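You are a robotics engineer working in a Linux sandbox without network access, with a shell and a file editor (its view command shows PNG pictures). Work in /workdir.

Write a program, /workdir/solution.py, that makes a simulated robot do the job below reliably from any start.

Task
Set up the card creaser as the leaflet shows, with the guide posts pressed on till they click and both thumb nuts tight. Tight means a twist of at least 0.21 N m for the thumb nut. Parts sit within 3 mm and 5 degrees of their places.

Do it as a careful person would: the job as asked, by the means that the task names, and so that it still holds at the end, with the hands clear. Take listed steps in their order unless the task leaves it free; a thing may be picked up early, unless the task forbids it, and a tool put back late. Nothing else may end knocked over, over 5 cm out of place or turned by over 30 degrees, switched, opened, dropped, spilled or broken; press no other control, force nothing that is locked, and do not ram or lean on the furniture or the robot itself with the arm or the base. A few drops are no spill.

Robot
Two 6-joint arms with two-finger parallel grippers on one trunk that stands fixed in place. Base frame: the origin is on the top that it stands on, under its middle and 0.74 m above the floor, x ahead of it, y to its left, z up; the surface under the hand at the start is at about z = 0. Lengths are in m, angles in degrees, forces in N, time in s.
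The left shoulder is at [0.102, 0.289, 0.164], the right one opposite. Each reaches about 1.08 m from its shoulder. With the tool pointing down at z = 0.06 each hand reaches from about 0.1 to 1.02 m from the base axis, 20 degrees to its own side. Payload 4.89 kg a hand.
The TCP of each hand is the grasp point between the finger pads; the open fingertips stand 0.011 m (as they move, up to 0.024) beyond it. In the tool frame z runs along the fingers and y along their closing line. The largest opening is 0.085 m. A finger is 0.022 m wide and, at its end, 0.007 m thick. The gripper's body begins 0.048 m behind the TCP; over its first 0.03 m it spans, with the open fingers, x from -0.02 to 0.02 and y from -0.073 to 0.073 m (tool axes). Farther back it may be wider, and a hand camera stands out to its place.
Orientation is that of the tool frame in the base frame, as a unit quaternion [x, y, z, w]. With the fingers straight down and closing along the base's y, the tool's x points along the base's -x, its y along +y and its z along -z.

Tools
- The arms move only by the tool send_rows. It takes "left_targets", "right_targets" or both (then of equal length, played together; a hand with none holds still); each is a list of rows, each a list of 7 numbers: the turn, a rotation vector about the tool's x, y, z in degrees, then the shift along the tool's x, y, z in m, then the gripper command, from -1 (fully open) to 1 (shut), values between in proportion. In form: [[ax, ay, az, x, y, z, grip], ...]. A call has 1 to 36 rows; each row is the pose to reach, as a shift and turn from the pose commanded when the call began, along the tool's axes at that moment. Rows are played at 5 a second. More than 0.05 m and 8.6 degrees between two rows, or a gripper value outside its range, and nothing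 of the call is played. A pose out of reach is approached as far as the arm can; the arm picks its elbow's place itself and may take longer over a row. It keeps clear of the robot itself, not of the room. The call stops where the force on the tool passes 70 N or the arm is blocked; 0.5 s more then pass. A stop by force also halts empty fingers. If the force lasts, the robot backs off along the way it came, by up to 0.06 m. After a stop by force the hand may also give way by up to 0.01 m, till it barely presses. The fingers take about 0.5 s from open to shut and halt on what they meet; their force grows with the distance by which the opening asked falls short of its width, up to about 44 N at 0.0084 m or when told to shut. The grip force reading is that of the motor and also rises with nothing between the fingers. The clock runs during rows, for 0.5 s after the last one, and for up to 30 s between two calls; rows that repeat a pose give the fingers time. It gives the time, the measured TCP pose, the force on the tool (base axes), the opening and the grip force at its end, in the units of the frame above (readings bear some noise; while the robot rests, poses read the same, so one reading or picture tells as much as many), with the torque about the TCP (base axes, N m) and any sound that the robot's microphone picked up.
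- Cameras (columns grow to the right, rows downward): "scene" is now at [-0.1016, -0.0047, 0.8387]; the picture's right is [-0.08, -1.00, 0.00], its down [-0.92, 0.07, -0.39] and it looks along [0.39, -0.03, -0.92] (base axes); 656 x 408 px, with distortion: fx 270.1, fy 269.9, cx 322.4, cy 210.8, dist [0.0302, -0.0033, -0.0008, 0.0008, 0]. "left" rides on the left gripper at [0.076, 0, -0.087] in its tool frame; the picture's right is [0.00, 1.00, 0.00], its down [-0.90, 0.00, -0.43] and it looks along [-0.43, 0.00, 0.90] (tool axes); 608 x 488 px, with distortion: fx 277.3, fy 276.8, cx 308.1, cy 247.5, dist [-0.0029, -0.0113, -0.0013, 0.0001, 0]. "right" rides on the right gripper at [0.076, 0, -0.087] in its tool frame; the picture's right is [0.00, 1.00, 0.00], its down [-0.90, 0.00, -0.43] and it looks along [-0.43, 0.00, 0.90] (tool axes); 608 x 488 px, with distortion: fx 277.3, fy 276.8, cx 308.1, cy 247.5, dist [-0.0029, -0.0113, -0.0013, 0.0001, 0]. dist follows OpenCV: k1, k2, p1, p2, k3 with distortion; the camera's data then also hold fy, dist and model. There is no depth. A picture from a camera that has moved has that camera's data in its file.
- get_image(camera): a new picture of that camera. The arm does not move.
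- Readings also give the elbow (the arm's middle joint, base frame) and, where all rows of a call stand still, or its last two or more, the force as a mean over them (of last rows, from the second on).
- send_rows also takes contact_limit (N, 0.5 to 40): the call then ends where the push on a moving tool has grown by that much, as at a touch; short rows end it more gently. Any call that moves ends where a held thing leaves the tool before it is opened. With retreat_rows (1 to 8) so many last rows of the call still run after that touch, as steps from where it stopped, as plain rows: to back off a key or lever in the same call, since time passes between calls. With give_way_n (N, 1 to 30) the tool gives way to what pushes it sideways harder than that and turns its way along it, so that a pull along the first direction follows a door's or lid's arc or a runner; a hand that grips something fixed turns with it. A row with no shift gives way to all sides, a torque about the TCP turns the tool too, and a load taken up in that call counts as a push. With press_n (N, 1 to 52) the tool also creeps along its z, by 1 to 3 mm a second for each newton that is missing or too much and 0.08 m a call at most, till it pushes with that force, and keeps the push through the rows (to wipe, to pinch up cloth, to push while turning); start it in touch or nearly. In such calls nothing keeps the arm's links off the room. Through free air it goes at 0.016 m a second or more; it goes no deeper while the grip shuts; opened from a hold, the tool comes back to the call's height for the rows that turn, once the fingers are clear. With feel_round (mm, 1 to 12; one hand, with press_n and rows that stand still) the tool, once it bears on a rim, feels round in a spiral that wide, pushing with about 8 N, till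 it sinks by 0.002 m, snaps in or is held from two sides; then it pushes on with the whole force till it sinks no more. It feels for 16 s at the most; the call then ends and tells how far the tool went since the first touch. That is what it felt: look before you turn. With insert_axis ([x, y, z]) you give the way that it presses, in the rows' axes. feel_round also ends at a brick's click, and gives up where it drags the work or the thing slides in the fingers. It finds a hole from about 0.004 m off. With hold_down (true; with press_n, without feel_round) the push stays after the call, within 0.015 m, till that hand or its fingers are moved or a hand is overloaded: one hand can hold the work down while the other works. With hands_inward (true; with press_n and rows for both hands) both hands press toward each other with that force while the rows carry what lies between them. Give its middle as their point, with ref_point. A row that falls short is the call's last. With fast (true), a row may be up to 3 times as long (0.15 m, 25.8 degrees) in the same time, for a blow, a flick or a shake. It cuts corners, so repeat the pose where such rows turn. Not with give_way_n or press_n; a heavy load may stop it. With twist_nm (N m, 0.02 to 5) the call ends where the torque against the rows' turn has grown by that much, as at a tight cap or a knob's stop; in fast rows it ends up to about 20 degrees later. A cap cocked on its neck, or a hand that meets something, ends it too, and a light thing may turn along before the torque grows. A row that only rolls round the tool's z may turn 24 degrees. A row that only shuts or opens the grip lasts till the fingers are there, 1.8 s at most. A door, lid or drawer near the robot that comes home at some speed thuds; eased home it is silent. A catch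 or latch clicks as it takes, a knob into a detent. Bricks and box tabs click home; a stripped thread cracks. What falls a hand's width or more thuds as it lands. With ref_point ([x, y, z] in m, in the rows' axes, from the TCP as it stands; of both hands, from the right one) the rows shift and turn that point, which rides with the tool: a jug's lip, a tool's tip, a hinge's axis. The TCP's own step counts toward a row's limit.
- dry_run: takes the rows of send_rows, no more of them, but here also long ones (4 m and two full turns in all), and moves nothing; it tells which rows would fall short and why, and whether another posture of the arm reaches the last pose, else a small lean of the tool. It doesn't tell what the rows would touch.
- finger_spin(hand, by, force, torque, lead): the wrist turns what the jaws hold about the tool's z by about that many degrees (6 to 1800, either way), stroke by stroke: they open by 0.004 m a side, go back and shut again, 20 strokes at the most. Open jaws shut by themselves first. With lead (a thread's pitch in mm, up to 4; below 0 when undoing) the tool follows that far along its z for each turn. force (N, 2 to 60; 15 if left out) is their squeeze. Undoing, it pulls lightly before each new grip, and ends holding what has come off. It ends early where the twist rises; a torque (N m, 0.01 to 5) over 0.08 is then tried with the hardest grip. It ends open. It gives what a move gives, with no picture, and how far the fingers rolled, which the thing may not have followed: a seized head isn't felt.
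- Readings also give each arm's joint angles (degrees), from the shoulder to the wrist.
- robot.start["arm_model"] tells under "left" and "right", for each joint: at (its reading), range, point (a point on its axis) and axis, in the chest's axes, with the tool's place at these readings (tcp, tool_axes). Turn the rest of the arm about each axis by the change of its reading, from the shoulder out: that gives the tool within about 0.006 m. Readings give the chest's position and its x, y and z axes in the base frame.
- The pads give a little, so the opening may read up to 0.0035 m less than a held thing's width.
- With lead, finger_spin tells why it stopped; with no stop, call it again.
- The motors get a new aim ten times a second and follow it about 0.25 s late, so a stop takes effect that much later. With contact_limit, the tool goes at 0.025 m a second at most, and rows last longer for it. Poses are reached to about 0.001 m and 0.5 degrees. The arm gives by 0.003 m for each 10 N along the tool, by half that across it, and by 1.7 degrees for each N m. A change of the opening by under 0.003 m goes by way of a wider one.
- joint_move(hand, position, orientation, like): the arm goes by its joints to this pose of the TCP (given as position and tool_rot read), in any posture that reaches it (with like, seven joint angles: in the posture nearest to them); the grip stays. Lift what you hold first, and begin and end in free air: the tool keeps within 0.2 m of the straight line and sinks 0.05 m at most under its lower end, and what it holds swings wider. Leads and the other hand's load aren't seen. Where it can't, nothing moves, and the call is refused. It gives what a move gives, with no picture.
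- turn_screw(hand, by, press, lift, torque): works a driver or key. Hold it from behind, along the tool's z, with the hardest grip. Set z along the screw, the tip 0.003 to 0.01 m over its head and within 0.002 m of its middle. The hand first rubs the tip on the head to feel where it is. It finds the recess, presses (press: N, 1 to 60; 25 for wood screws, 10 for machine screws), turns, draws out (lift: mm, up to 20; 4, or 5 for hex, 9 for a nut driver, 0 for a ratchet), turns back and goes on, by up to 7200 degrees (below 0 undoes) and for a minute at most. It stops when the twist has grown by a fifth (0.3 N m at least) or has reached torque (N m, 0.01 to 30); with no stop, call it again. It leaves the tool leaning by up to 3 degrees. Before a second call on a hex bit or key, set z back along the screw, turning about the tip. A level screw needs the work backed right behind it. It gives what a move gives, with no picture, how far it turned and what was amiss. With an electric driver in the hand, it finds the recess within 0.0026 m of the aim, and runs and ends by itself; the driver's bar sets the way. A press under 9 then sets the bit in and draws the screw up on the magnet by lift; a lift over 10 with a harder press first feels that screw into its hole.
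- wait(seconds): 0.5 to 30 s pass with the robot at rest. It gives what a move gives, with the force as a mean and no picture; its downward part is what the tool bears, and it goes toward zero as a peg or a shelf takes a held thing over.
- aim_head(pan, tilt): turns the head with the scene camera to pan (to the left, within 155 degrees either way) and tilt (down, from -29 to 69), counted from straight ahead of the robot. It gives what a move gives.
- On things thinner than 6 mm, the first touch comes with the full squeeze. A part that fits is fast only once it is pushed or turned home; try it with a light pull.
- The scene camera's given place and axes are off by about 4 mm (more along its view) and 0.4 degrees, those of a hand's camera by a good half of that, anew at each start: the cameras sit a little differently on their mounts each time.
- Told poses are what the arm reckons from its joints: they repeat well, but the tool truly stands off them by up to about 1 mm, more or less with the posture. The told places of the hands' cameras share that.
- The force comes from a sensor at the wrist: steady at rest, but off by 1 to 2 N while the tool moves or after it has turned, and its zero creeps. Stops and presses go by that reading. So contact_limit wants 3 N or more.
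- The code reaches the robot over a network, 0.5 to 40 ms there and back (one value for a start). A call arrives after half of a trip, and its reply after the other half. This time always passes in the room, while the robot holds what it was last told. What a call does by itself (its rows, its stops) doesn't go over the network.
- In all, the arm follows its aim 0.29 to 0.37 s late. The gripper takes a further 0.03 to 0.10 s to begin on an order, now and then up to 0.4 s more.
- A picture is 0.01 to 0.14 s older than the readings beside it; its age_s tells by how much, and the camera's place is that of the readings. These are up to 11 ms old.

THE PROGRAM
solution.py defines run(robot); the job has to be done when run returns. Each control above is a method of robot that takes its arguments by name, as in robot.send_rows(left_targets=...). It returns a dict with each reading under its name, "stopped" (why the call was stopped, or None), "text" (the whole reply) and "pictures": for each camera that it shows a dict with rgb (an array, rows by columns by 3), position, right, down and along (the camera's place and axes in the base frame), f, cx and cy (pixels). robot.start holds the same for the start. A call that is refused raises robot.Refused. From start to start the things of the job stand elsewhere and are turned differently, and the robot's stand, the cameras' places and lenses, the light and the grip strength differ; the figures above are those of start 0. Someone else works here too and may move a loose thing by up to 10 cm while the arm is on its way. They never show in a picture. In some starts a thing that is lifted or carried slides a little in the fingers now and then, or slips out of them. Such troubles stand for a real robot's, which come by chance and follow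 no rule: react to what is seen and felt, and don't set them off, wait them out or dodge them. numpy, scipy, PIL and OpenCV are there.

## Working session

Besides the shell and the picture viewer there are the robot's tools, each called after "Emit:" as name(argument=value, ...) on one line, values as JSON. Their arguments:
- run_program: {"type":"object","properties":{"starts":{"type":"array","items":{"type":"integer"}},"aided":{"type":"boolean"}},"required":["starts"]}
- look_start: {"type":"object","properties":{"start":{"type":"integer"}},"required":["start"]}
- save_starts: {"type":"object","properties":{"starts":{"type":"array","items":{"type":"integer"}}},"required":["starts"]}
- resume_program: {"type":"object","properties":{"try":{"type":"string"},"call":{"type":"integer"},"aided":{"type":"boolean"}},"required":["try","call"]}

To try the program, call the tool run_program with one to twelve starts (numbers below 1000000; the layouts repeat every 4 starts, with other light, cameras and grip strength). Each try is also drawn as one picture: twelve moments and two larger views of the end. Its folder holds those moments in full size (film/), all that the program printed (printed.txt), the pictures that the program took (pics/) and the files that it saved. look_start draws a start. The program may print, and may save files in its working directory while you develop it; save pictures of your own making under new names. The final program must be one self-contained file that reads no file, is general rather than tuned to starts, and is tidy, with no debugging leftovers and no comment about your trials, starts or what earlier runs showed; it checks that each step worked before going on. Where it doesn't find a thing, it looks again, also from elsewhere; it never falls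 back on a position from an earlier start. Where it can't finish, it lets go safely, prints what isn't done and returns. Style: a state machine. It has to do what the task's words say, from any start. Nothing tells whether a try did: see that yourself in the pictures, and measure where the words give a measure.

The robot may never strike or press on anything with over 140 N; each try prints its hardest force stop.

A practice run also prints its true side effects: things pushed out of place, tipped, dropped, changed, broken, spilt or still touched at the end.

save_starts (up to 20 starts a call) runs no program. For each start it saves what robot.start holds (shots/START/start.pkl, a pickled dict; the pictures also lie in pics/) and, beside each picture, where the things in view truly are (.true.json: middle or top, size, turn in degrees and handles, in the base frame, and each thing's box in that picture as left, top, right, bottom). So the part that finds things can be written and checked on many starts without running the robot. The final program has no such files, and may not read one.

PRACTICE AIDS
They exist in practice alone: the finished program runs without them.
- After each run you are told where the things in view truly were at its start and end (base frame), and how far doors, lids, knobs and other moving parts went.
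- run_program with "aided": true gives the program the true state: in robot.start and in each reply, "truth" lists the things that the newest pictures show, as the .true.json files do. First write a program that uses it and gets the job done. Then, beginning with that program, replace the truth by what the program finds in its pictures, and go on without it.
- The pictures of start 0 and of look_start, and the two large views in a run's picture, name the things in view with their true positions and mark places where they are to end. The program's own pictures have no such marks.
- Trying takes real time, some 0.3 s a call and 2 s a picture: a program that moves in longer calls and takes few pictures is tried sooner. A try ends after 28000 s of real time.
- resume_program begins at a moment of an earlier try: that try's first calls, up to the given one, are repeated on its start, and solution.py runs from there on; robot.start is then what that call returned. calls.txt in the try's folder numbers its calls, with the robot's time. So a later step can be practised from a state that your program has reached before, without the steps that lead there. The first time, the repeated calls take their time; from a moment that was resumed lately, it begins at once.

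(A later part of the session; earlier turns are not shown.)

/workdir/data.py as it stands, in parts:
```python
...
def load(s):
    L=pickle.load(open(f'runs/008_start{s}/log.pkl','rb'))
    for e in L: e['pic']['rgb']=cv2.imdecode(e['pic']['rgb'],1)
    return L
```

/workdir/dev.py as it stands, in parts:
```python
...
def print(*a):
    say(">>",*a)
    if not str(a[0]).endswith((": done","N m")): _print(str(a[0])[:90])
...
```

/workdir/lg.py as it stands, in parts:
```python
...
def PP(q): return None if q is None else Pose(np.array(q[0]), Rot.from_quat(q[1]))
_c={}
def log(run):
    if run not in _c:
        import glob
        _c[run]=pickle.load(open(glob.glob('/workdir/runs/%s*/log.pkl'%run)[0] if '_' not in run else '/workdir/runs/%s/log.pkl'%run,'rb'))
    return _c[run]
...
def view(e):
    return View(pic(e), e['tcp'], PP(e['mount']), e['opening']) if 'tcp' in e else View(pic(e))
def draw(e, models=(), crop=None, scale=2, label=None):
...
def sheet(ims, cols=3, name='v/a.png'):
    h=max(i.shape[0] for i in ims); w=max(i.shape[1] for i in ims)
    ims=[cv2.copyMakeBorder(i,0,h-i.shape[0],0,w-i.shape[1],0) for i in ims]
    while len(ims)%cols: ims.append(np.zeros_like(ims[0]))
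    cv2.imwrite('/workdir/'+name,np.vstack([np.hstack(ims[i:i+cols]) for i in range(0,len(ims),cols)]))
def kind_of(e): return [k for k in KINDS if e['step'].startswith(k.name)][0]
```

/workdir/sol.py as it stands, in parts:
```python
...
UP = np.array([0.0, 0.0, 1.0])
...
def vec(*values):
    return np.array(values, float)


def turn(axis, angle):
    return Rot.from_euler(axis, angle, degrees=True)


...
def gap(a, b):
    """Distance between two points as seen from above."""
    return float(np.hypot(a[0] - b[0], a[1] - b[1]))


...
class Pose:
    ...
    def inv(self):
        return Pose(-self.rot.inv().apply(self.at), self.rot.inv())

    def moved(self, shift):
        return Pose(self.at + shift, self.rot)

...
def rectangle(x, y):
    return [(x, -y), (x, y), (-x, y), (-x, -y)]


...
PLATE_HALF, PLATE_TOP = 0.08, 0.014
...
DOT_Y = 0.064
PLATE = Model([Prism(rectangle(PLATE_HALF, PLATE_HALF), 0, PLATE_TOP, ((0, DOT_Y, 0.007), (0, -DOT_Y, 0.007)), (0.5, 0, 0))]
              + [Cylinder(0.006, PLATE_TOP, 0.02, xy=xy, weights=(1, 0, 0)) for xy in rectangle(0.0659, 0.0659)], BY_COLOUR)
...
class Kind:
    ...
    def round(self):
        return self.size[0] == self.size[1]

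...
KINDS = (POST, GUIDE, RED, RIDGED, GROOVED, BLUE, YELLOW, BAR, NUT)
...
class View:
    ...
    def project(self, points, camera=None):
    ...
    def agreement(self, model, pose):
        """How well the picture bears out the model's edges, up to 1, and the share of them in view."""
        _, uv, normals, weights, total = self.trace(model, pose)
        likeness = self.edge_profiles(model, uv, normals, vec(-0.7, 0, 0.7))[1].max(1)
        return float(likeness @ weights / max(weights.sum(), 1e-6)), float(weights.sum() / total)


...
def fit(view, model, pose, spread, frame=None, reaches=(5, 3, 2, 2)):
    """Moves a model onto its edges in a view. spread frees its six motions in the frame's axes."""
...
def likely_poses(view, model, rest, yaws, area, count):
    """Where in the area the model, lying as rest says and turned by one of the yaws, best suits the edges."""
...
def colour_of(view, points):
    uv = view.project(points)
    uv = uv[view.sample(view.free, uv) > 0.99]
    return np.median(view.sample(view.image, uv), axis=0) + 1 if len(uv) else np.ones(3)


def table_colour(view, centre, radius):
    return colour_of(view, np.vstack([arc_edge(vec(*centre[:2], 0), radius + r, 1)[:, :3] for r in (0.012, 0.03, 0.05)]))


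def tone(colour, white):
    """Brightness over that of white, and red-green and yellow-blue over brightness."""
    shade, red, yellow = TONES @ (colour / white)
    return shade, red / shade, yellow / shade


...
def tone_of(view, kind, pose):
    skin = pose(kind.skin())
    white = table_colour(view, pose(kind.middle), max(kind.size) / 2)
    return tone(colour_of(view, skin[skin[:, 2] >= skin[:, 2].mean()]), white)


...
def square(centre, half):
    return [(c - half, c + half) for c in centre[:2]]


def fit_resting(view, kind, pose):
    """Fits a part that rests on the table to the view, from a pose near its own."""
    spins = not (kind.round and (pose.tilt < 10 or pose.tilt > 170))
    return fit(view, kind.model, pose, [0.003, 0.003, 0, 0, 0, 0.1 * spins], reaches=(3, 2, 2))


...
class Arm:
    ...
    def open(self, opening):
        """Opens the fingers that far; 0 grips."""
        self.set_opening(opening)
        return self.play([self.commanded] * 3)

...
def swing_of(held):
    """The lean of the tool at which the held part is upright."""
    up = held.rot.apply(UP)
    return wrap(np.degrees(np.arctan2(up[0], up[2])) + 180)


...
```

```bash
cd /workdir && cat src/30_view.py src/40_find.py; cat lg.py held1.py show.sh ev.sh ed.py
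```

```text
# ---------------------------------------------------------------- pictures

CAMERA_MOUNT = Pose(vec(0.0757, 0.0, -0.0863), Rot.from_euler("xyz", [-25.5, 0, 90], degrees=True))
TONES = np.float32([[1 / 3, 1 / 3, 1 / 3], [1, -1, 0], [0.5, 0.5, -1]])


def slopes_of(image):
    return [cv2.Sobel(image, cv2.CV_32F, i, 1 - i, scale=1 / 8) for i in (1, 0)]


class View:
    """One picture and the pose of its camera. A hand camera's pose is taken from the tool's."""

    def __init__(self, picture, tcp=None, mount=CAMERA_MOUNT, opening=0.0):
        self.lens = [picture["f"], picture.get("fy", picture["f"]), picture["cx"], picture["cy"]]
        self.dist = list(picture.get("dist", [0.0] * 5))
        self.image = cv2.GaussianBlur(np.asarray(picture["rgb"], np.float32), (0, 0), 0.8)
        self.tones = self.image @ TONES.T
        self.dx, self.dy = slopes_of(self.tones)
        self.grain = np.percentile(np.hypot(self.dx, self.dy), 40, axis=(0, 1))
        self.free = np.ones(self.image.shape[:2], np.float32)
        axes = Rot.from_matrix(np.array([picture["right"], picture["down"], picture["along"]]).T)
        self.camera = Pose(np.array(picture["position"], float), axes)
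        if tcp is not None:
            self.tool = Pose(tcp, axes * CAMERA_MOUNT.rot.inv())
            self.camera = self.tool * mount
            for block in finger_blocks(opening):
                self.cover(self.tool(block))

    def cover(self, corners):
        """Marks what a convex body hides as not to be looked at."""
        if self.camera.inv()(corners)[:, 2].min() > 0.005:
            hull = cv2.convexHull(np.round(self.project(corners)).astype(np.int32))
            cv2.fillConvexPoly(self.free, hull, 0.0)

    def project(self, points, camera=None):
        q = (camera or self.camera).inv()(np.reshape(points, (-1, 3)))
        x, y = np.clip(q[:, :2] / np.maximum(q[:, 2:], 1e-4), -1.7, 1.7).T
        k1, k2, p1, p2, k3 = self.dist
        r2 = x * x + y * y
        gain = 1 + r2 * (k1 + r2 * (k2 + r2 * k3))
        u = x * gain + 2 * p1 * x * y + p2 * (r2 + 2 * x * x)
        v = y * gain + 2 * p2 * x * y + p1 * (r2 + 2 * y * y)
        return np.c_[u, v] * self.lens[:2] + self.lens[2:]

    @staticmethod
    def sample(image, uv):
        uv = np.asarray(uv, np.float32)
        grid = uv if uv.ndim == 3 else uv[:, None]
        values = cv2.remap(image, np.ascontiguousarray(grid), None, cv2.INTER_LINEAR)
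        return values if uv.ndim == 3 else values[:, 0]

    def shows(self, points):
        return self.sample(self.free, self.project(points)) > 0.99

    def from_above(self, xs, ys, z):
        """The picture laid flat on the level z, with rows along y, and where it is valid."""
        x, y = np.meshgrid(xs, ys)
        uv = self.project(np.dstack([x, y, np.full_like(x, z)])).reshape(*x.shape, 2)
        return self.sample(self.tones, uv), self.sample(self.free, uv) > 0.99

    def trace(self, model, pose):
        """The model's edge points in view: their places on the model, pixels, normals and weights."""
        edges = model.edges(pose.inv()(self.camera.at))
        uv = self.project(pose(edges[:, :3]))
        along = self.project(pose(edges[:, :3] + 0.001 * edges[:, 3:6])) - uv
        normals = along[:, ::-1] * [1, -1] / np.maximum(np.linalg.norm(along, axis=1, keepdims=True), 1e-9)
        return edges[:, :3], uv, normals, edges[:, 6] * (self.sample(self.free, uv) > 0.99), edges[:, 6].sum()

    def noise_floor(self, model, tones):
        return 1.5 * np.linalg.norm(self.grain * model.gains) + 0.007 * tones[..., 0]

    def edge_profiles(self, model, uv, normals, offsets):
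        """The contrast across each edge point at the offsets, and how edge-like it is, from -1 to 1."""
        grid = uv[:, None] + offsets[None, :, None] * normals[:, None]
        dx, dy = self.sample(self.dx, grid) * model.gains, self.sample(self.dy, grid) * model.gains
        nx, ny = normals.T[:, :, None, None]
        across, along = ((dx * nx + dy * ny) ** 2).sum(2), ((dy * nx - dx * ny) ** 2).sum(2)
        floor = self.noise_floor(model, self.sample(self.tones, grid))
        return np.sqrt(across), (across - 2 * along) / (across + 2 * along + floor ** 2)

    def match(self, model, pose, reach):
        """Pairs the model's edge points with edges of the picture within reach pixels."""
        points, uv, normals, weights, _ = self.trace(model, pose)
        offsets = np.arange(-reach, reach + 0.1, 0.5)
        contrast, likeness = self.edge_profiles(model, uv, normals, offsets)
        before, here, after = contrast[:, :-2], contrast[:, 1:-1], contrast[:, 2:]
        merit = ((here >= before) & (here > after)) * here * np.maximum(likeness[:, 1:-1], 0)
        merit = merit * np.exp(-(offsets[1:-1] / reach) ** 2)
        pick = np.arange(len(uv)), merit.argmax(1)
        shift = 0.25 * (before - after)[pick] / np.minimum((before - 2 * here + after)[pick], -1e-6)
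        found = uv + (offsets[1:-1][pick[1]] + np.clip(shift, -0.5, 0.5))[:, None] * normals
        weights = weights * (self.sample(self.free, found) > 0.99)
        return points, found, normals, weights * np.maximum(likeness[:, 1:-1][pick], 0) * (merit[pick] > 0)

    def agreement(self, model, pose):
        """How well the picture bears out the model's edges, up to 1, and the share of them in view."""
        _, uv, normals, weights, total = self.trace(model, pose)
        likeness = self.edge_profiles(model, uv, normals, vec(-0.7, 0, 0.7))[1].max(1)
        return float(likeness @ weights / max(weights.sum(), 1e-6)), float(weights.sum() / total)


def solve(misfit, weights, spread, tolerance):
    """Robust least squares near zero for misfit(step), each unknown held back by its spread."""
    base = misfit(np.zeros(len(spread)))
    slopes = np.zeros((len(base), len(spread)))
    for i in np.flatnonzero(spread):
        slopes[:, i] = (misfit(np.eye(len(spread))[i] * 1e-4) - base) * spread[i] / 1e-4
    step = np.zeros(len(spread))
    for _ in range(6):
        trust = weights / (1 + ((base + slopes @ step) / tolerance) ** 2)
        step = -np.linalg.solve(slopes.T @ (slopes * trust[:, None]) + np.eye(len(spread)), slopes.T @ (base * trust))
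    return step * spread


def fit(view, model, pose, spread, frame=None, reaches=(5, 3, 2, 2)):
    """Moves a model onto its edges in a view. spread frees its six motions in the frame's axes."""
    axes = (frame or Rot.identity()).as_matrix()
    for reach in reaches:
        points, found, normals, weights = view.match(model, pose, reach)

        def stepped(step):
            return pose.nudged(np.r_[axes @ step[:3], axes @ step[3:]])

        pose = stepped(solve(lambda step: ((view.project(stepped(step)(points)) - found) * normals).sum(1),
                             weights, np.array(spread, float), reach / 4))
    return pose


# ---------------------------------------------------------------- finding things

GRID = 0.0015


@dataclass(eq=False)
class Sighting:
    kind: Kind
    pose: Pose
    score: float
    range: float = 0.0

    @property
    def centre(self):
        return self.pose(self.kind.middle)


def likely_poses(view, model, rest, yaws, area, count):
    """Where in the area the model, lying as rest says and turned by one of the yaws, best suits the edges."""
    edges = model.edges(rest.inv()(UP * 50))
    points, tangents = rest(edges[:, :3]), rest.rot.apply(edges[:, 3:6])
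    level = float(np.median(points[:, 2]))
    reach = int(np.abs(points[:, :2]).max() * 1.42 / GRID) + 3
    xs, ys = (np.arange(low - reach * GRID, high + reach * GRID, GRID) for low, high in area)
    flat, valid = view.from_above(xs, ys, level)
    dx, dy = (slope * np.float32(model.gains) for slope in slopes_of(flat))
    valid = cv2.erode(valid.astype(np.float32), np.ones((3, 3)))
    norm = valid / ((dx * dx + dy * dy).sum(2) + (0.7 * view.noise_floor(model, flat)) ** 2)
    lie = [np.float32(part.sum(2) * norm) for part in (dy * dy - dx * dx, -2 * dx * dy)]
    best, best_yaw = np.full(valid.shape, -1.0), np.zeros(valid.shape)
    for yaw in yaws:
        where = np.round(turn("z", yaw).apply(points)[:, 1::-1] / GRID).astype(int) + reach
        twice = 2 * (np.arctan2(tangents[:, 1], tangents[:, 0]) + np.radians(yaw))
        total = 0
        for image, wave in zip(lie, (np.cos(twice), np.sin(twice))):
            kernel = np.zeros((2 * reach + 1,) * 2, np.float32)
            np.add.at(kernel, tuple(where.T), wave * edges[:, 6] / edges[:, 6].sum())
            total = total + cv2.filter2D(image, -1, cv2.GaussianBlur(kernel, (0, 0), 0.6))
        best_yaw[total > best] = yaw
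        best = np.maximum(best, total)
    best[:reach] = best[-reach:] = best[:, :reach] = best[:, -reach:] = -1
    peaks = np.argwhere((best == maximum_filter(best, 9)) & (best > 0.22))
    peaks = sorted(map(tuple, peaks), key=lambda peak: -best[peak])[:count]
    return [Pose(vec(xs[j], ys[i], 0), turn("z", best_yaw[i, j])) * rest for i, j in peaks]


def colour_of(view, points):
    uv = view.project(points)
    uv = uv[view.sample(view.free, uv) > 0.99]
    return np.median(view.sample(view.image, uv), axis=0) + 1 if len(uv) else np.ones(3)


def table_colour(view, centre, radius):
    return colour_of(view, np.vstack([arc_edge(vec(*centre[:2], 0), radius + r, 1)[:, :3] for r in (0.012, 0.03, 0.05)]))


def tone(colour, white):
    """Brightness over that of white, and red-green and yellow-blue over brightness."""
    shade, red, yellow = TONES @ (colour / white)
    return shade, red / shade, yellow / shade


def within(values, bounds):
    return all(low <= value <= high for value, (low, high) in zip(values, bounds))


def tone_of(view, kind, pose):
    skin = pose(kind.skin())
    white = table_colour(view, pose(kind.middle), max(kind.size) / 2)
    return tone(colour_of(view, skin[skin[:, 2] >= skin[:, 2].mean()]), white)


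def has_colour(view, kind, pose):
    return within(tone_of(view, kind, pose), (kind.shade, *kind.hue))


def square(centre, half):
    return [(c - half, c + half) for c in centre[:2]]


def fit_resting(view, kind, pose):
    """Fits a part that rests on the table to the view, from a pose near its own."""
    spins = not (kind.round and (pose.tilt < 10 or pose.tilt > 170))
    return fit(view, kind.model, pose, [0.003, 0.003, 0, 0, 0, 0.1 * spins], reaches=(3, 2, 2))


def judge(view, kind, pose):
    """Rates the guess that such a part rests about there, by its edges and its colour."""
    pose = fit_resting(view, kind, pose)
    score, share = view.agreement(kind.model, pose)
    plausible = share > 0.55 and has_colour(view, kind, pose)
    return Sighting(kind, pose, score * plausible * min(1.0, 0.55 + 0.6 * share),
                    float(np.linalg.norm(view.camera.at - pose.at)))


def overlap(view, a, b):
    """Whether two sightings claim much the same pixels."""
    hulls = [cv2.convexHull(np.float32(view.project(s.pose(s.kind.corners())))) for s in (a, b)]
    return cv2.intersectConvexConvex(*hulls)[0] > 0.55 * min(map(cv2.contourArea, hulls))


def right_way_up(view, part):
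    """The sighting, turned on its head if what belongs underneath shows on top."""
    kind, flipped = part.kind, part.kind.flipped(part.pose)
    if kind.underside and part.pose.tilt < 10 and view.agreement(kind.underside, flipped)[0] > 0.5:
        return Sighting(kind, flipped, part.score, part.range)
    return part


def find_parts(view, kinds, area, fallen=(), strictness=1.0):
    """The parts of these kinds in the area; the fallen kinds may lie any way. Of two readings of a thing, the better."""
    found = []
    for kind in kinds:
        for rest, yaws in kind.postures(kind in fallen):
            poses = [pose for pose in likely_poses(view, kind.model, rest, yaws, area, 40) if has_colour(view, kind, pose)]
            found += [judge(view, kind, pose) for pose in poses[:10]]
    kept = []
    for sighting in sorted((s for s in found if s.score >= strictness * s.kind.sure), key=lambda s: -s.score):
        if not any(overlap(view, sighting, other) for other in kept):
            kept.append(sighting)
    return [right_way_up(view, part) if part.kind in fallen else part for part in kept]


def is_seated(view, kind, seat):
    pose = fit(view, kind.model, seat, [0.0004, 0.0004, 0.002, 0, 0, 0 if kind.round else 0.03], reaches=(2, 2))
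    score, share = view.agreement(kind.model, pose)
    enough = 0.12 if kind is GROOVED else 0.35      # the black wheel stands out little from the plate
    return score > enough and share > 0.7 and np.linalg.norm(pose.at - seat.at) < 0.004


def find_plate(view, area):
    """The plate's pose, turned by its amber dot; None where the view doesn't show it."""
    best, best_score = None, 0.3
    face = np.array([(x, y, PLATE_TOP) for x, y in rectangle(0.04, 0.055) + rectangle(0.068, 0.045)])
    for rough in likely_poses(view, PLATE, Pose(np.zeros(3)), range(0, 180, 4), area, 6):
        white = table_colour(view, rough.at, 1.3 * PLATE_HALF)
        turns = [rough * Pose(np.zeros(3), turn("z", 90 * k)) for k in range(4)]
        amber = [tone(colour_of(view, pose(vec(0, DOT_Y, PLATE_TOP))), white)[2] for pose in turns]
        pose = fit(view, PLATE, turns[int(np.argmax(amber))], [0.005, 0.005, 0, 0, 0, 0.05])
        score = view.agreement(PLATE, pose)[0]
        if score > best_score and max(amber) > 0.25 and within(tone(colour_of(view, pose(face)), white)[1:], GREEN):
            best, best_score = pose, score
    return best


def calibrate(views, plate):
    """The plate's pose and the camera's mount that together explain views taken with the hand turned."""
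    mount = CAMERA_MOUNT
    spread = np.r_[0.01, 0.01, 0, 0, 0, 0.1, [0.003] * 3, [0.002] * 3]
    for reach, models in [(r, [PLATE]) for r in (10, 6, 3)] + [(r, [PLATE, SHAFTS]) for r in (5, 3, 2, 2)]:
        matches = [(view, *view.match(model, plate, reach)) for view in views for model in models]

        def misfit(step):
            return np.concatenate([
                ((view.project(plate.nudged(step[:6])(points), view.tool * mount.nudged(step[6:])) - found) * normals).sum(1)
                for view, points, found, normals, _ in matches])

        step = solve(misfit, np.concatenate([match[-1] for match in matches]), spread, reach / 4)
        plate, mount = plate.nudged(step[:6]), mount.nudged(step[6:])
        for view in views:
            view.camera = view.tool * mount
    return plate, mount


def find_held(view, kind, expected):
    """A held part's pose in the tool frame, or None; it may have slid and swung between the pads."""
    def fitted(start, spread):
        pose = fit(view, kind.model, view.tool * start, spread, view.tool.rot)
        return view.agreement(kind.model, pose)[0], view.tool.inv() * pose

    score, steady = fitted(expected, [0.002, 0.0003, 0, 0, 0, 0])
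    starts = [expected.moved(vec(x, 0, z)) for x in (-0.004, 0, 0.004) for z in (-0.003, 0, 0.004, 0.008, 0.012)]
    slid_score, slid = max((fitted(start, [0.003, 0.0003, 0.003, 0, 0.05, 0]) for start in starts), key=lambda r: r[0])
    if max(score, slid_score) < 0.6 * kind.sure:
        return None
    return slid if slid_score > score + 0.06 else steady
import pickle, sys, cv2, numpy as np
from sol import *
np.set_printoptions(precision=4, suppress=True, linewidth=200)
def PP(q): return None if q is None else Pose(np.array(q[0]), Rot.from_quat(q[1]))
_c={}
def log(run):
    if run not in _c:
        import glob
        _c[run]=pickle.load(open(glob.glob('/workdir/runs/%s*/log.pkl'%run)[0] if '_' not in run else '/workdir/runs/%s/log.pkl'%run,'rb'))
    return _c[run]
def pic(e):
    p=dict(e['pic']); p['rgb']=cv2.imdecode(p['rgb'],1); return p
def view(e):
    return View(pic(e), e['tcp'], PP(e['mount']), e['opening']) if 'tcp' in e else View(pic(e))
def draw(e, models=(), crop=None, scale=2, label=None):
    v=view(e); im=cv2.resize(pic(e)['rgb'][...,::-1].copy(),None,fx=scale,fy=scale,interpolation=cv2.INTER_CUBIC)
    for m,pose,col in models:
        _,uv,n,w,_=v.trace(m,pose)
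        for p,ww in zip(uv,w):
            if ww>0: cv2.circle(im,tuple(np.round((p+0.5)*scale-0.5).astype(int)),1,col,-1)
    if crop: x0,y0,x1,y1=[int(c*scale) for c in crop]; im=im[y0:y1,x0:x1]
    if 'tcp' in e: im=im[::-1,::-1].copy()
    if label: cv2.putText(im,label,(3,14),0,0.45,(0,0,255),1)
    return im
def sheet(ims, cols=3, name='v/a.png'):
    h=max(i.shape[0] for i in ims); w=max(i.shape[1] for i in ims)
    ims=[cv2.copyMakeBorder(i,0,h-i.shape[0],0,w-i.shape[1],0) for i in ims]
    while len(ims)%cols: ims.append(np.zeros_like(ims[0]))
    cv2.imwrite('/workdir/'+name,np.vstack([np.hstack(ims[i:i+cols]) for i in range(0,len(ims),cols)]))
def kind_of(e): return [k for k in KINDS if e['step'].startswith(k.name)][0]
from lg import *
import collections, sys
rng=np.random.default_rng(0)
D=collections.defaultdict(list)
for run in ['014_start20']+['015_start%d'%s for s in (23,24,26,28)]:
    for i,e in enumerate(log(run)):
        if e['state']=='carry' and e['held']:
            k=kind_of(e); v=view(e); h=PP(e['held'])
            if 180-h.tilt>0.5: continue
            r0=find_held(v,k,h)
            tip=lambda p: p(np.zeros(3))
            def err(r): return None if r is None else np.r_[(tip(r)-tip(h))[::2]*1000,180-r.tilt]
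            out=[err(r0)]
            for dx,dz,sw in ((0,-0.005,0),(0.004,-0.002,0),(-0.004,-0.002,0),(0.002,-0.003,6)):
                m=h(k.middle); p=Pose(np.zeros(3),turn('y',sw)*h.rot); p=p.moved(m-p(k.middle)+vec(dx,0,dz))
                out.append(err(find_held(v,k,p)))
            D[k.name].append(out)
for k,v in D.items():
    print(k,len(v))
    for j in range(5):
        a=np.array([o[j] for o in v if o[j] is not None]); print('   case',j,'none',len(v)-len(a),'mean',np.round(a.mean(0),1),'max',np.round(np.abs(a).max(0),1))
#!/bin/bash
# show.sh run [from-pattern]
sed -n '/== choose/,$p' runs/$1/log.txt | grep -v 'dry:' | cut -c1-${W:-230}
#!/bin/bash
for d in runs/$1*; do echo "--- $d"; grep -v "dry:" $d/log.txt | awk '/^==/{st=$0} /true slide/{if($0!~/[0-9][0-9]\. ?[0-9]? *\] [01]$/ && $0!~/ [6-9]\. ?[0-9]?\] 0$/ && st!=pst){print st,$0; pst=st}} /HELD by|>>.*(slip|didn|no |isn|pop)|CHECK False|crack/{print $0} /== (search|set_down|lost|draw)/{print}' | uniq | head -${N:-12} | cut -c1-130; done
def sub(p,*pairs):
    s=open('/workdir/'+p).read()
    for a,b in pairs:
        assert s.count(a)==1,(p,a,s.count(a))
        s=s.replace(a,b)
    open('/workdir/'+p,'w').write(s)
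def between(p,a,b,new):
    s=open('/workdir/'+p).read()
    assert s.count(a)==1,(a,s.count(a))
    i=s.index(a); j=s.index(b,i+1) if b else len(s)
    open('/workdir/'+p,'w').write(s[:i]+new+s[j:])
```

```bash
cd /workdir && grep -n "ridged" runs/016_start27/log.txt | head -30; tail -60 runs/016_start27/log.txt | cut -c1-220 | uniq | head -70
```

```text
14:    map ridged wheel [0.0838 0.1874 0.007 ] 0 0 0.97 0.37
24:    map ridged wheel [0.2    0.2718 0.007 ] 0 0 0.98 0.35
45:    map ridged wheel [0.0842 0.1878 0.007 ] 0 0 0.74 0.42
48:    map ridged wheel [0.1999 0.2713 0.007 ] 0 0 0.80 0.41
64:    map ridged wheel [0.0842 0.1878 0.007 ] 0 0 0.74 0.42
67:    map ridged wheel [0.1999 0.2713 0.007 ] 0 0 0.80 0.41
270:== choose ridged wheel on the amber side 0
271:== approach ridged wheel on the amber side 1
277:== aim ridged wheel on the amber side 1
280:== pick ridged wheel on the amber side 1
286:== search_near ridged wheel on the amber side 1
290:== choose ridged wheel on the amber side 1
291:== approach ridged wheel on the amber side 2
294:== aim ridged wheel on the amber side 2
297:== pick ridged wheel on the amber side 2
305:== carry ridged wheel on the amber side 2
308:  HELD ridged wheel [ 0.0934  0.     22.7008] (array([ 0.1258, -0.016 , -0.    ]), 'swing 0.0', array([0.89, 0.91]))
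309:== fit_part ridged wheel on the amber side 2
314:== check ridged wheel on the amber side 2
319:>> ridged wheel on the amber side: done
414:== choose ridged wheel on the amber side 0
415:== approach ridged wheel on the amber side 1
420:== aim ridged wheel on the amber side 1
423:== pick ridged wheel on the amber side 1
431:== carry ridged wheel on the amber side 1
436:== set_down ridged wheel on the amber side 1
605:>> ridged wheel on the amber side: there is no free spot to put it down
606:== give_up ridged wheel on the amber side 1
608:>> ridged wheel on the amber side: the right arm finds no way to where it is needed
609:== finish ridged wheel on the amber side 1
  dry: right hand would fall short: (row 1: the arm would meet the other arm; short by 0.094 m and 0.0 degrees; another posture of the ar
>> ridged wheel on the amber side: there is no free spot to put it down
== give_up ridged wheel on the amber side 1
  dry: right hand would fall short: row 1 (row 1: the arm would meet the other arm; short by 0.072 m and 0.0 degrees; another posture of 
>> ridged wheel on the amber side: the right arm finds no way to where it is needed
== finish ridged wheel on the amber side 1
>> not done: ridged wheel on the amber side, yellow spacer on the amber side, yellow spacer on the black side, bridge bar, thumb nut on the amber side, thumb nut on the black side
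  dry: right hand would fall short: (row 1: the arm would meet the other arm; short by 0.093 m and 0.0 degrees; another posture of the ar
  #512 519.9 r 24  [0.084, 0.1877, 0.042] yaw -45.1 tilt 0.1 F [0.4, -0.5, -2.1] Tz -0.02 w 0.0498 
  #514 525.2 r 18  [0.4248, -0.4098, 0.3819] yaw -20.1 tilt 0.2 F [1.2, -1.3, -2.6] Tz -0.01 w 0.0498 
  #515 529.6 l 19  [0.4248, 0.4123, 0.3805] yaw 20.3 tilt 0.3 F [0.6, -0.7, -1.3] Tz -0.26 w 0.0851 
```

```bash
cd /workdir && for s in 23 31; do ls -d runs/*start$s; done; grep -n -A14 "part \[0.08" runs/016_start31/log.txt | cut -c1-200 | head -70
```

```text
runs/015_start23
runs/016_start31
414:  part [0.0834 0.1872 0.007 ] tilt 0 0.97
415-  #312 471.6 r 16  [0.4248, -0.4113, 0.3803] yaw -20.3 tilt 0.2 F [-7.8, 1.5, 1.9] Tz -0.06 w 0.0853 
416-  #313 475.8 l 18  [0.1329, 0.1579, 0.7007] yaw -45.0 tilt 0.2 F [-0.3, 0.2, -1.9] Tz 0.02 w 0.0853 
417-  #315 477.6 l 1  [0.1352, 0.1555, 0.7005] yaw -45.0 tilt 0.2 F [-0.9, 0.2, -1.4] Tz 0.01 w 0.0853 
418-  dry: right hand would fall short: row 10 (row 10: the arm would meet the other arm; short by 0.038 m and 0.0 degrees; another posture o
419-  dry: right hand would fall short: row 12 (row 12: the arm would meet the other arm; short by 0.038 m and 0.0 degrees; another posture o
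420-  #319 482.4 r 20  [0.0836, 0.1871, 0.1148] yaw -30.0 tilt 0.2 F [-8.3, 1.6, 2.8] Tz -0.05 w 0.0665 
421-== aim ridged wheel on the amber side 1
422:  part [0.0834 0.1872 0.007 ] tilt 0 0.97
423-  #321 pic 51
424-== pick ridged wheel on the amber side 1
425:  part [0.0842 0.188  0.007 ] tilt 0 0.96
426-  #323 484.6 r 1  [0.0845, 0.1883, 0.1141] yaw -30.0 tilt 0.2 F [-8.7, 1.6, 2.7] Tz -0.05 w 0.0665 
427-  #324 489.0 r 19 {'contact_limit': 5} [0.0844, 0.188, 0.0222] yaw -30.0 tilt 0.2 F [0.5, 0.2, -0.3] Tz 0.02 w 0.0665 
428-  #326 pic 52
429-  JUDGE [-0.6098  0.1105  0.    ] [0.79 1.  ]
430-  #327 490.8 r 1 {'contact_limit': 5} [0.0833, 0.188, 0.0221] yaw -30.0 tilt 0.2 F [0.2, -0.5, 0.1] Tz 0.0 w 0.0665 
431-  #328 492.2 r 3  [0.0834, 0.188, 0.0223] yaw -30.0 tilt 0.1 F [0.1, -0.51, 0.32] Tz 0.01 w 0.0493 
432-== carry ridged wheel on the amber side 1
433-  #330 495.8 r 15  [0.2456, 0.0745, 0.2366] yaw -89.8 tilt 0.3 F [-4.6, 0.8, -0.3] Tz -0.03 w 0.0493 
434-  #332 pic 53
435-  HELD ridged wheel [-0.0702  0.     22.3002] (array([ 0.189 , -0.0748, -0.    ]), 'swing 0.0', array([0.79, 0.88]))
436-== fit_part ridged wheel on the amber side 1
437-  #333 497.8 r 1  [0.2457, 0.0747, 0.2369] yaw -89.8 tilt 0.1 F [-4.2, 0.6, -0.4] Tz -0.02 w 0.0493 
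438-  #334 500.2 r 9 {'contact_limit': 5} [0.2452, 0.0749, 0.1933] yaw -90.3 tilt 0.3 F [0.7, -0.1, -2.1] Tz -0.01 w 0.0493 
439-  #335 502.5 r 11 {'contact_limit': 4} [0.2453, 0.0752, 0.1668] yaw -90.3 tilt 0.3 F [-0.5, 0.0, -1.6] Tz 0.0 w 0.0493 ['stopped in row 9 (right hand): TOUCH']
```

```bash
cd /workdir && sed -n 414,437p runs/016_start27/log.txt | cut -c1-250; grep -n "dry_run\|arm_model" runs/016_start27/calls.txt | head -3; python3 -c "
import pickle
s=pickle.load(open('shots/3/start.pkl','rb')); print(s['arm_model']['right'])"; cat fake.py
```

```text
== choose ridged wheel on the amber side 0
== approach ridged wheel on the amber side 1
  part [0.084  0.1871 0.007 ] tilt 0 0.91
  #324 492.7 r 16  [0.4229, -0.4112, 0.3807] yaw -20.1 tilt 0.3 F [-4.0, 5.9, -0.2] Tz -0.01 w 0.0851 
  #325 497.0 l 18  [0.1356, 0.1541, 0.6999] yaw -44.7 tilt 0.3 F [-0.1, -0.3, -0.7] Tz -0.1 w 0.0851 
  #327 501.8 r 20  [0.0857, 0.1872, 0.1146] yaw -45.0 tilt 0.5 F [-4.7, 7.1, 0.8] Tz 0.04 w 0.0665 
== aim ridged wheel on the amber side 1
  part [0.084  0.1871 0.007 ] tilt 0 0.91
  #329 pic 53
== pick ridged wheel on the amber side 1
  part [0.0837 0.1872 0.007 ] tilt 0 0.92
  #331 504.0 r 1  [0.0838, 0.1877, 0.1147] yaw -45.2 tilt 0.2 F [-3.8, 7.1, 0.8] Tz 0.01 w 0.0665 
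  #332 508.5 r 19 {'contact_limit': 5} [0.0842, 0.187, 0.0226] yaw -45.2 tilt 0.2 F [-0.7, 0.5, 0.6] Tz 0.03 w 0.0665 
  #334 pic 54
  JUDGE [-0.2132  0.7514  0.    ] [0.84 1.  ]
  #335 510.4 r 1 {'contact_limit': 5} [0.0838, 0.188, 0.0225] yaw -45.2 tilt 0.2 F [0.2, -0.1, -0.3] Tz -0.01 w 0.0665 
  #336 511.8 r 3  [0.0838, 0.188, 0.0226] yaw -45.1 tilt 0.3 F [0.08, -0.56, 0.18] Tz -0.03 w 0.0498 
== carry ridged wheel on the amber side 1
  dry: right hand would fall short: (row 1: the arm would meet the other arm; short by 0.094 m and 0.0 degrees; another posture of the ar
  dry: right hand would fall short: (row 1: the arm would meet the other arm; short by 0.094 m and 0.0 degrees; another posture of the ar
  dry: right hand would fall short: (row 1: the arm would meet the other arm; short by 0.094 m and 0.0 degrees; another posture of the ar
  dry: right hand would fall short: (row 1: the arm would meet the other arm; short by 0.094 m and 0.0 degrees; another posture of the ar
== set_down ridged wheel on the amber side 1
  dry: right hand would fall short: (row 1: the arm would meet the other arm; short by 0.094 m and 0.0 degrees; another posture of the ar
1:1 1.6 s dry_run
3:3 4.1 s dry_run
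7:7 8.7 s dry_run
{'at': [20.9, -1.78, 0.0, 86.15, 84.43, 90.06, 20.87], 'range': [[-170.0, 170.0], [-95.0, 112.0], [0.0, 0.0], [2.0, 164.0], [-66.0, 273.0], [-170.0, 170.0], [-175.0, 175.0]], 'point': [[0.06, -0.42, 0.0], [0.0108, -0.2911, 0.0], [0.0108, -0.2911, 0.0], [0.0452, -0.4182, 0.4248], [0.4096, -0.279, 0.4633], [0.3643, -0.1604, 0.4633], [0.4579, -0.1248, 0.3634]], 'axis': [[0.0, 0.0, 1.0], [-0.3567, 0.9342, 0.0], [0.0, 0.0, 0.0], [-0.3567, 0.9342, 0.0], [0.3567, -0.9342, 0.0], [-0.9342, -0.3567, -0.0011], [0.0014, -0.0005, -1.0]], 'slides': [False, False, False, False, False, False, False], 'tcp': [0.4581, -0.1248, 0.2214], 'tool_axes': [[-1.0, -0.0004, -0.0014], [-0.0004, 1.0, -0.0005], [0.0014, -0.0005, -1.0]]}
# offline smoke test: planner only, with the truth of a logged run
from lg import *
import solution as S, pickle, time
class R: start=pickle.load(open('shots/4/start.pkl','rb')); Refused=ValueError
L=log('014_start20'); j=S.Job(R())
for e in L[:12]:
    a=j.arms[e['cam']=='left']
    if e['plate']: a.plate=S.Pose(PP(e['plate']).at,PP(e['plate']).rot)
K={k.name:k for k in S.KINDS}
for t in L[10]['truth']+L[0]['truth']:
    if t['name'] in K: j.table.remember(S.Sighting(K[t['name']],S.Pose(vec(*t['centre'][:2],0),turn('z',t['yaw'])),0.9,0.3))
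for rot in (turn('y',90),turn('x',90),turn('x',180)):
  for k in (S.POST,S.BLUE,S.GUIDE,S.NUT):
    j.todo=[s for s in S.leaflet_steps() if s.kind is k]; j.arm=a=j.arms[0]
    part=S.Sighting(k,k.resting(turn('z',30)*rot).moved(vec(0.36,-0.05,0)),1,0.3)
    j.table.loose=[p for p in j.table.loose if gap(p.centre,part.centre)>0.13]
    t=time.time(); G=j.rank_grasps(a,part,S.RIGHTING) or j.rank_grasps(a,part,(0,)); j.grasp=g=G[0]; j.held=g.held
    tool,p=next(j.placings())
    low=lambda T:T(S.hand_points(g.width))[:,2].min()
    print(k.name,round(part.pose.tilt),len(G),'lean',g.lean,'swing %.0f w %.3f low %.4f'%(S.swing_of(g.held),g.width,low(g.tool)),'->',p.centre,'tilt %.0f low %.4f'%(p.pose.tilt,low(tool)),round(time.time()-t,1))
j.todo=S.leaflet_steps()
while j.todo and j.known():
    j.tries=0; j.choose(); a=min(j.arms,key=lambda a:gap(a.base,j.part.centre)); G=j.rank_grasps(a,j.part,(0,))
    if not G: a=j.other(a); G=j.rank_grasps(a,j.part,(0,))
    j.arm=a; j.grasp=G[0]; j.held=G[0].held; seats=j.seats(); j.seat=seats[0]
    print(j.step,a.name,G[0].tool.at,[round(s.yaw,1) for s in seats[:3]],round(a.roll(j.tool_at(0.2))[1]),round(j.release_level(),4),j.sits_well())
    j.table.forget(j.part); j.table.done.append(j.todo.pop(0))
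```

```bash
cd /workdir && cat > fp.py <<'E'
from lg import *
L=log('016_start21')
P=PP(L[10]['plate']) if L[10].get('plate') else PP(L[3+1]['plate'])
P=PP(L[4]['plate'])
ims=[]
for i in range(0,14):
    e=L[i]; v=view(e)
    if e['state']!='calibrate_hands': continue
    face = np.array([(x, y, PLATE_TOP) for x, y in rectangle(0.04, 0.055) + rectangle(0.068, 0.045)])
    r=likely_poses(v, PLATE, Pose(np.zeros(3)), range(0,180,4), square(P.at,0.04), 6)
    out=[]
    for rough in r[:2]:
        white = table_colour(v, rough.at, 1.3 * PLATE_HALF)
        turns = [rough * Pose(np.zeros(3), turn("z", 90 * k)) for k in range(4)]
        amber = [tone(colour_of(v, pose(vec(0, DOT_Y, PLATE_TOP))), white)[2] for pose in turns]
        pose = fit(v, PLATE, turns[int(np.argmax(amber))], [0.005, 0.005, 0, 0, 0, 0.05])
        out.append((np.round(rough.at-P.at,4),round(rough.yaw),np.round(amber,2),round(v.agreement(PLATE,pose)[0],2),np.round(tone(colour_of(v,pose(face)),white),2)))
    print(i,e['cam'],out)
    if 5<=i<=8: ims.append(draw(e,[(PLATE,P,(0,0,255))],None,1))
sheet(ims,2)
E
python3 fp.py
```

```text
0 left [(array([-0.001 ,  0.0005,  0.    ]), 0, array([-0.03, -0.01, -0.01, -0.02], dtype=float32), 0.86, array([ 0.55, -0.27, -0.02], dtype=float32)), (array([-0.001 , -0.0175,  0.    ]), 0, array([-0.08,  0.01,  0.01, -0.02], dtype=float32), 0.22, array([ 0.58, -0.23, -0.  ], dtype=float32))]
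1 left [(array([0.002 , 0.0005, 0.    ]), 0, array([ 0.88, -0.  , -0.06, -0.03], dtype=float32), 0.8, array([ 0.59, -0.11, -0.05], dtype=float32)), (array([-0.0145,  0.0005,  0.    ]), 0, array([-0.02,  0.01, -0.01, -0.02], dtype=float32), 0.22, array([ 0.53, -0.22, -0.01], dtype=float32))]
2 left [(array([ 0.0005, -0.001 ,  0.    ]), 0, array([ 0.81, -0.02, -0.02, -0.02], dtype=float32), 0.86, array([ 0.58, -0.22, -0.02], dtype=float32)), (array([ 0.0005, -0.025 ,  0.    ]), 0, array([-0.02, -0.01, -0.02, -0.04], dtype=float32), 0.25, array([ 0.6 , -0.22, -0.  ], dtype=float32))]
3 left [(array([-0.001, -0.001,  0.   ]), 0, array([ 0.85, -0.01, -0.05, -0.02], dtype=float32), 0.82, array([ 0.59, -0.15, -0.04], dtype=float32)), (array([ 0.0155, -0.001 ,  0.    ]), 0, array([-0.02, -0.01, -0.03, -0.  ], dtype=float32), 0.22, array([ 0.63, -0.19, -0.01], dtype=float32))]
4 left [(array([0.0005, 0.0005, 0.    ]), 0, array([ 0.27, -0.1 , -0.1 , -0.01]), 0.92, array([ 0.63, -0.23, -0.01], dtype=float32))]
5 right [(array([-0.001,  0.002,  0.   ]), 0, array([-0.09, -0.01, -0.03, -0.03], dtype=float32), 0.83, array([ 0.57, -0.22, -0.02], dtype=float32)), (array([-0.001 ,  0.0245,  0.    ]), 0, array([ 0.  , -0.  , -0.06, -0.02], dtype=float32), 0.25, array([ 0.58, -0.21, -0.02], dtype=float32))]
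6 right [(array([-0.001 ,  0.0005,  0.    ]), 0, array([ 0.82, -0.  , -0.09, -0.02], dtype=float32), 0.86, array([ 0.58, -0.15, -0.04], dtype=float32)), (array([-0.019 ,  0.0005,  0.    ]), 0, array([ 0.  ,  0.01, -0.05, -0.03], dtype=float32), 0.24, array([ 0.61, -0.21, -0.01], dtype=float32))]
7 right [(array([ 0.002, -0.001,  0.   ]), 0, array([-0.02, -0.01, -0.07, -0.01], dtype=float32), 0.82, array([ 0.58, -0.21, -0.02], dtype=float32)), (array([ 0.002, -0.019,  0.   ]), 0, array([-0.12,  0.  , -0.02, -0.02], dtype=float32), 0.22, array([ 0.63, -0.23, -0.  ], dtype=float32))]
8 right [(array([0.002, 0.002, 0.   ]), 0, array([ 0.71, -0.01, -0.1 , -0.  ], dtype=float32), 0.84, array([ 0.59, -0.15, -0.02], dtype=float32)), (array([-0.031,  0.002,  0.   ]), 92, array([-0.  , -0.06, -0.09, -0.  ], dtype=float32), 0.27, array([ 0.63, -0.14, -0.05], dtype=float32))]
9 right [(array([-0.001,  0.002,  0.   ]), 0, array([-0.1 , -0.01, -0.02, -0.03], dtype=float32), 0.83, array([ 0.57, -0.22, -0.02], dtype=float32)), (array([-0.001,  0.026,  0.   ]), 0, array([ 0.  , -0.  , -0.06, -0.02], dtype=float32), 0.28, array([ 0.57, -0.21, -0.02], dtype=float32))]
10 right [(array([-0.001 ,  0.0005,  0.    ]), 0, array([ 0.8 , -0.  , -0.1 , -0.02], dtype=float32), 0.84, array([ 0.58, -0.14, -0.05], dtype=float32)), (array([-0.019 ,  0.0005,  0.    ]), 0, array([-0.  ,  0.01, -0.05, -0.04], dtype=float32), 0.24, array([ 0.61, -0.21, -0.01], dtype=float32))]
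11 right [(array([ 0.002, -0.001,  0.   ]), 0, array([-0.03, -0.01, -0.06, -0.02], dtype=float32), 0.82, array([ 0.58, -0.22, -0.01], dtype=float32)), (array([ 0.002 , -0.0205,  0.    ]), 0, array([-0.12,  0.  , -0.02, -0.02], dtype=float32), 0.23, array([ 0.63, -0.22, -0.  ], dtype=float32))]
12 right [(array([0.002, 0.002, 0.   ]), 0, array([ 0.72, -0.01, -0.11, -0.01], dtype=float32), 0.84, array([ 0.57, -0.2 , -0.01], dtype=float32)), (array([0.0185, 0.002 , 0.    ]), 0, array([-0.02, -0.01, -0.04,  0.  ], dtype=float32), 0.22, array([ 0.61, -0.23, -0.01], dtype=float32))]
13 right []
```

```bash
cd /workdir && cat > tones.py <<'E'
from lg import *
import glob, collections
K={k.name:k for k in KINDS}
D=collections.defaultdict(list)
for f in sorted(glob.glob('runs/01[456]*/log.pkl')):
    run=f.split('/')[1]; L=log(run)
    for e in L:
        if e['state'] not in('calibrate_hands','aim') or not e.get('truth') or 'tcp' not in e: continue
        v=view(e)
        for t in e['truth']:
            k=K.get(t['name'])
            if k and abs(t['centre'][2]-k.height/2)<0.003:
                p=Pose(vec(*t['centre'][:2],0),turn('z',t['yaw']))
                if e['state']=='aim' and gap(p.at,e['tcp'])>0.03: continue
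                p=fit_resting(v,k,p); s,sh=v.agreement(k.model,p)
                if sh>0.9 and s>0.8*k.sure: D[k.name,e['state']].append((*tone_of(v,k,p),s))
    import lg; lg._c.clear()
for (n,st),a in sorted(D.items()):
    a=np.array(a); k=K[n]
    print('%-14s %-5s %4d'%(n,st[:3],len(a)),' | '.join('%5.2f %5.2f %5.2f %5.2f'%tuple(np.percentile(a[:,i],[0,3,97,100])) for i in range(4)),k.shade,k.hue,k.sure)
E
python3 tones.py
```

```text
blue spacer    aim     30  0.49  0.50  0.61  0.61 | -0.26 -0.26 -0.18 -0.18 | -0.70 -0.70 -0.54 -0.53 |  0.88  0.88  0.95  0.95 (0.0, 9.0) ((-0.9, -0.1), (-2.0, -0.35)) 0.78
blue spacer    cal    148  0.39  0.42  0.68  0.75 | -0.29 -0.28 -0.20 -0.15 | -0.75 -0.73 -0.53 -0.47 |  0.64  0.66  0.96  0.97 (0.0, 9.0) ((-0.9, -0.1), (-2.0, -0.35)) 0.78
bridge bar     aim     18  0.51  0.52  0.65  0.65 | -0.29 -0.29 -0.25 -0.25 | -0.02 -0.02  0.01  0.01 |  0.87  0.87  0.95  0.95 (0.0, 9.0) ((-0.9, -0.17), (-0.35, 0.35)) 0.78
bridge bar     cal    110  0.52  0.54  0.65  0.68 | -0.36 -0.35 -0.25 -0.24 | -0.04 -0.02  0.01  0.01 |  0.66  0.84  0.96  0.97 (0.0, 9.0) ((-0.9, -0.17), (-0.35, 0.35)) 0.78
card guide     aim     16  1.18  1.20  1.31  1.31 |  0.01  0.01  0.07  0.07 |  0.00  0.01  0.04  0.05 |  0.54  0.55  0.72  0.72 (0.9, 9.0) ((-0.12, 0.12), (-0.3, 0.3)) 0.5
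card guide     cal    106  1.22  1.25  1.45  1.50 | -0.08 -0.04  0.02  0.03 | -0.06 -0.04  0.04  0.04 |  0.43  0.48  0.84  0.88 (0.9, 9.0) ((-0.12, 0.12), (-0.3, 0.3)) 0.5
grooved wheel  aim     30  0.30  0.33  0.45  0.46 | -0.06 -0.04  0.01  0.01 | -0.13 -0.12 -0.04 -0.03 |  0.78  0.79  0.95  0.96 (0.0, 0.75) ((-0.12, 0.12), (-0.3, 0.3)) 0.72
grooved wheel  cal    174  0.33  0.35  0.53  0.60 | -0.03 -0.02  0.01  0.02 | -0.09 -0.08 -0.03 -0.02 |  0.69  0.81  0.97  0.98 (0.0, 0.75) ((-0.12, 0.12), (-0.3, 0.3)) 0.72
guide post     aim     38  0.99  1.09  1.28  1.33 | -0.02 -0.02  0.02  0.02 | -0.04 -0.01  0.04  0.05 |  0.45  0.46  0.88  0.89 (0.9, 1.9) ((-0.12, 0.12), (-0.3, 0.3)) 0.54
guide post     cal    185  1.11  1.22  1.43  1.50 | -0.05 -0.03  0.03  0.04 | -0.09 -0.04  0.05  0.06 |  0.44  0.47  0.88  0.91 (0.9, 1.9) ((-0.12, 0.12), (-0.3, 0.3)) 0.54
red spacer     aim     31  0.36  0.38  0.63  0.64 |  0.71  0.73  0.97  0.97 |  0.36  0.37  0.50  0.53 |  0.87  0.87  0.95  0.95 (0.0, 9.0) ((0.45, 3.0), (0.0, 1.5)) 0.78
red spacer     cal    228  0.57  0.59  0.71  0.76 |  0.58  0.67  0.87  0.90 |  0.31  0.36  0.49  0.50 |  0.64  0.92  0.97  0.98 (0.0, 9.0) ((0.45, 3.0), (0.0, 1.5)) 0.78
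ridged wheel   aim     36  0.70  0.70  1.04  1.07 |  0.17  0.27  0.33  0.34 |  0.75  0.81  0.93  0.94 |  0.85  0.88  0.97  0.98 (0.0, 9.0) ((0.05, 0.6), (0.5, 1.5)) 0.62
ridged wheel   cal    201  0.33  0.39  1.08  1.26 | -0.05  0.19  0.40  0.41 |  0.31  0.76  1.03  1.06 |  0.55  0.62  0.99  0.99 (0.0, 9.0) ((0.05, 0.6), (0.5, 1.5)) 0.62
thumb nut      aim     34  0.89  0.90  1.55  1.61 | -0.05 -0.04  0.01  0.01 | -0.14 -0.13 -0.00  0.01 |  0.74  0.81  0.94  0.95 (0.3, 2.2) ((-0.12, 0.12), (-0.3, 0.3)) 0.58
thumb nut      cal    205  0.38  0.40  1.43  1.50 | -0.09 -0.06  0.03  0.04 | -0.21 -0.15  0.05  0.07 |  0.47  0.56  0.92  0.96 (0.3, 2.2) ((-0.12, 0.12), (-0.3, 0.3)) 0.58
yellow spacer  aim     31  0.72  0.76  1.02  1.02 |  0.11  0.11  0.16  0.21 |  0.65  0.66  0.73  0.73 |  0.90  0.92  0.96  0.96 (0.0, 9.0) ((-0.1, 0.2), (0.3, 1.0)) 0.78
yellow spacer  cal    279  0.71  0.93  1.09  1.18 | -0.05  0.02  0.13  0.14 |  0.41  0.47  0.69  0.70 |  0.71  0.91  0.98  0.98 (0.0, 9.0) ((-0.1, 0.2), (0.3, 1.0)) 0.78
```

```bash
cd /workdir && cat > held2.py <<'E'
from lg import *
import collections, glob, lg
D=collections.defaultdict(list); ALL=[]
for f in sorted(glob.glob('runs/01[456]*/log.pkl')):
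    run=f.split('/')[1]
    for i,e in enumerate(log(run)):
        if e['state']=='carry' and e['held']:
            e=dict(e); e['run']=run,i; ALL.append(e)
    lg._c.clear()
pickle.dump(ALL,open('held.pkl','wb'))
for e in ALL:
    k=kind_of(e); v=view(e); h=PP(e['held'])
    s0=v.agreement(k.model,v.tool*h)[0]
    p=fit(v,k.model,v.tool*h,[0.002,0.0003,0,0,0,0],v.tool.rot,reaches=(3,2,2)); s1=v.agreement(k.model,p)[0]; dx=((v.tool.inv()*p).at-h.at)[0]*1000
    zs=[]
    for z in (0.003,0.006,0.009,0.012):
        q=fit(v,k.model,v.tool*h.moved(UP*z),[0,0.0003,0.003,0,0,0],v.tool.rot,reaches=(3,2,2)); zs.append((v.agreement(k.model,q)[0],((v.tool.inv()*q).at-h.at)[2]*1000))
    far=[z for z in zs if z[1]>2] or [(0,0)]
    D[k.name].append((s0,s1,dx,max(far)[0]-s1))
    if abs(dx)>0.7 or max(far)[0]-s1>-0.05: print(e['run'],k.name,'s0 %.2f s1 %.2f dx %.1f'%(s0,s1,dx),np.round(max(far),2),'lean %.0f'%swing_of(h))
for n,a in D.items():
    a=np.array(a); print('%-14s %3d'%(n,len(a)),' | '.join('%5.2f %5.2f %5.2f %5.2f'%tuple(np.percentile(a[:,i],[0,5,95,100])) for i in range(4)))
E
python3 held2.py
```

```text
('015_start24', 19) card guide s0 0.54 s1 0.51 dx 0.4 [0.5  2.75] lean 0
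('015_start25', 22) guide post s0 0.41 s1 0.42 dx -0.7 [ 0.2 13.1] lean 0
('015_start26', 12) guide post s0 0.20 s1 0.21 dx -0.9 [-0.04  8.91] lean 0
('015_start26', 16) guide post s0 0.36 s1 0.33 dx -1.0 [0.02 4.43] lean 0
('016_start25', 17) guide post s0 0.35 s1 0.32 dx -1.7 [ 0.14 11.08] lean 0
('016_start27', 16) guide post s0 0.33 s1 0.29 dx -0.8 [0.   4.05] lean 0
('016_start29', 12) guide post s0 0.35 s1 0.41 dx -1.2 [ 0.07 12.48] lean 0
('016_start29', 17) guide post s0 0.35 s1 0.45 dx -1.6 [0.06 2.48] lean 0
('016_start30', 71) thumb nut s0 0.65 s1 0.70 dx -0.8 [ 0.27 10.95] lean 0
('016_start33', 12) guide post s0 0.40 s1 0.39 dx -1.1 [ 0.14 14.09] lean 0
('016_start33', 17) guide post s0 0.35 s1 0.34 dx -0.7 [0.05 3.27] lean 0
('016_start33', 25) red spacer s0 0.24 s1 0.19 dx -1.2 [0.69 4.98] lean 0
('016_start33', 60) yellow spacer s0 0.62 s1 0.64 dx 0.8 [0.09 6.21] lean 0
('016_start34', 16) guide post s0 0.38 s1 0.28 dx -0.8 [0.09 3.09] lean 0
guide post      38  0.20  0.33  0.50  0.51 |  0.21  0.29  0.50  0.52 | -1.74 -1.29 -0.02  0.09 | -0.41 -0.39 -0.19 -0.18
card guide      15  0.54  0.55  0.66  0.68 |  0.51  0.55  0.66  0.68 | -0.63 -0.61  0.17  0.36 | -0.47 -0.46 -0.16 -0.01
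red spacer      30  0.24  0.66  0.79  0.82 |  0.19  0.66  0.79  0.81 | -1.18 -0.32  0.09  0.38 | -0.61 -0.57 -0.40  0.50
grooved wheel   31  0.60  0.64  0.82  0.85 |  0.62  0.64  0.80  0.84 | -0.40 -0.28  0.21  0.43 | -0.47 -0.44 -0.28 -0.26
ridged wheel    29  0.76  0.76  0.92  0.92 |  0.76  0.77  0.92  0.92 | -0.28 -0.26  0.22  0.25 | -0.56 -0.55 -0.41 -0.39
blue spacer     31  0.67  0.68  0.81  0.83 |  0.66  0.68  0.80  0.83 | -0.27 -0.26  0.28  0.35 | -0.46 -0.45 -0.33 -0.31
yellow spacer   28  0.56  0.59  0.74  0.75 |  0.58  0.59  0.74  0.75 | -0.42 -0.31  0.24  0.76 | -0.67 -0.66 -0.48 -0.34
bridge bar      14  0.79  0.79  0.90  0.92 |  0.74  0.77  0.90  0.92 | -0.50 -0.30  0.20  0.23 | -0.69 -0.65 -0.16 -0.15
thumb nut       32  0.45  0.51  0.73  0.81 |  0.46  0.53  0.73  0.82 | -0.80 -0.51  0.13  0.48 | -0.50 -0.48 -0.25 -0.12
```

```bash
cd /workdir && cat > held3.py <<'E'
from lg import *
ALL=pickle.load(open('held.pkl','rb'))
ims=[]
for e in ALL:
    if e['run'] in [('015_start26',12),('016_start25',17),('016_start29',12),('016_start30',12),('015_start24',19),('016_start30',71),('016_start33',25),('016_start33',60)]:
        k=kind_of(e); v=view(e); h=PP(e['held']); c=v.project((v.tool*h)(k.middle))[0]
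        ims.append(draw(e,[(k.model,v.tool*h,(0,0,255))],(c[0]-60,c[1]-70,c[0]+60,c[1]+60),3,str(e['run'])))
sheet(ims,4)
E
python3 held3.py
```

```text
(no output)
```

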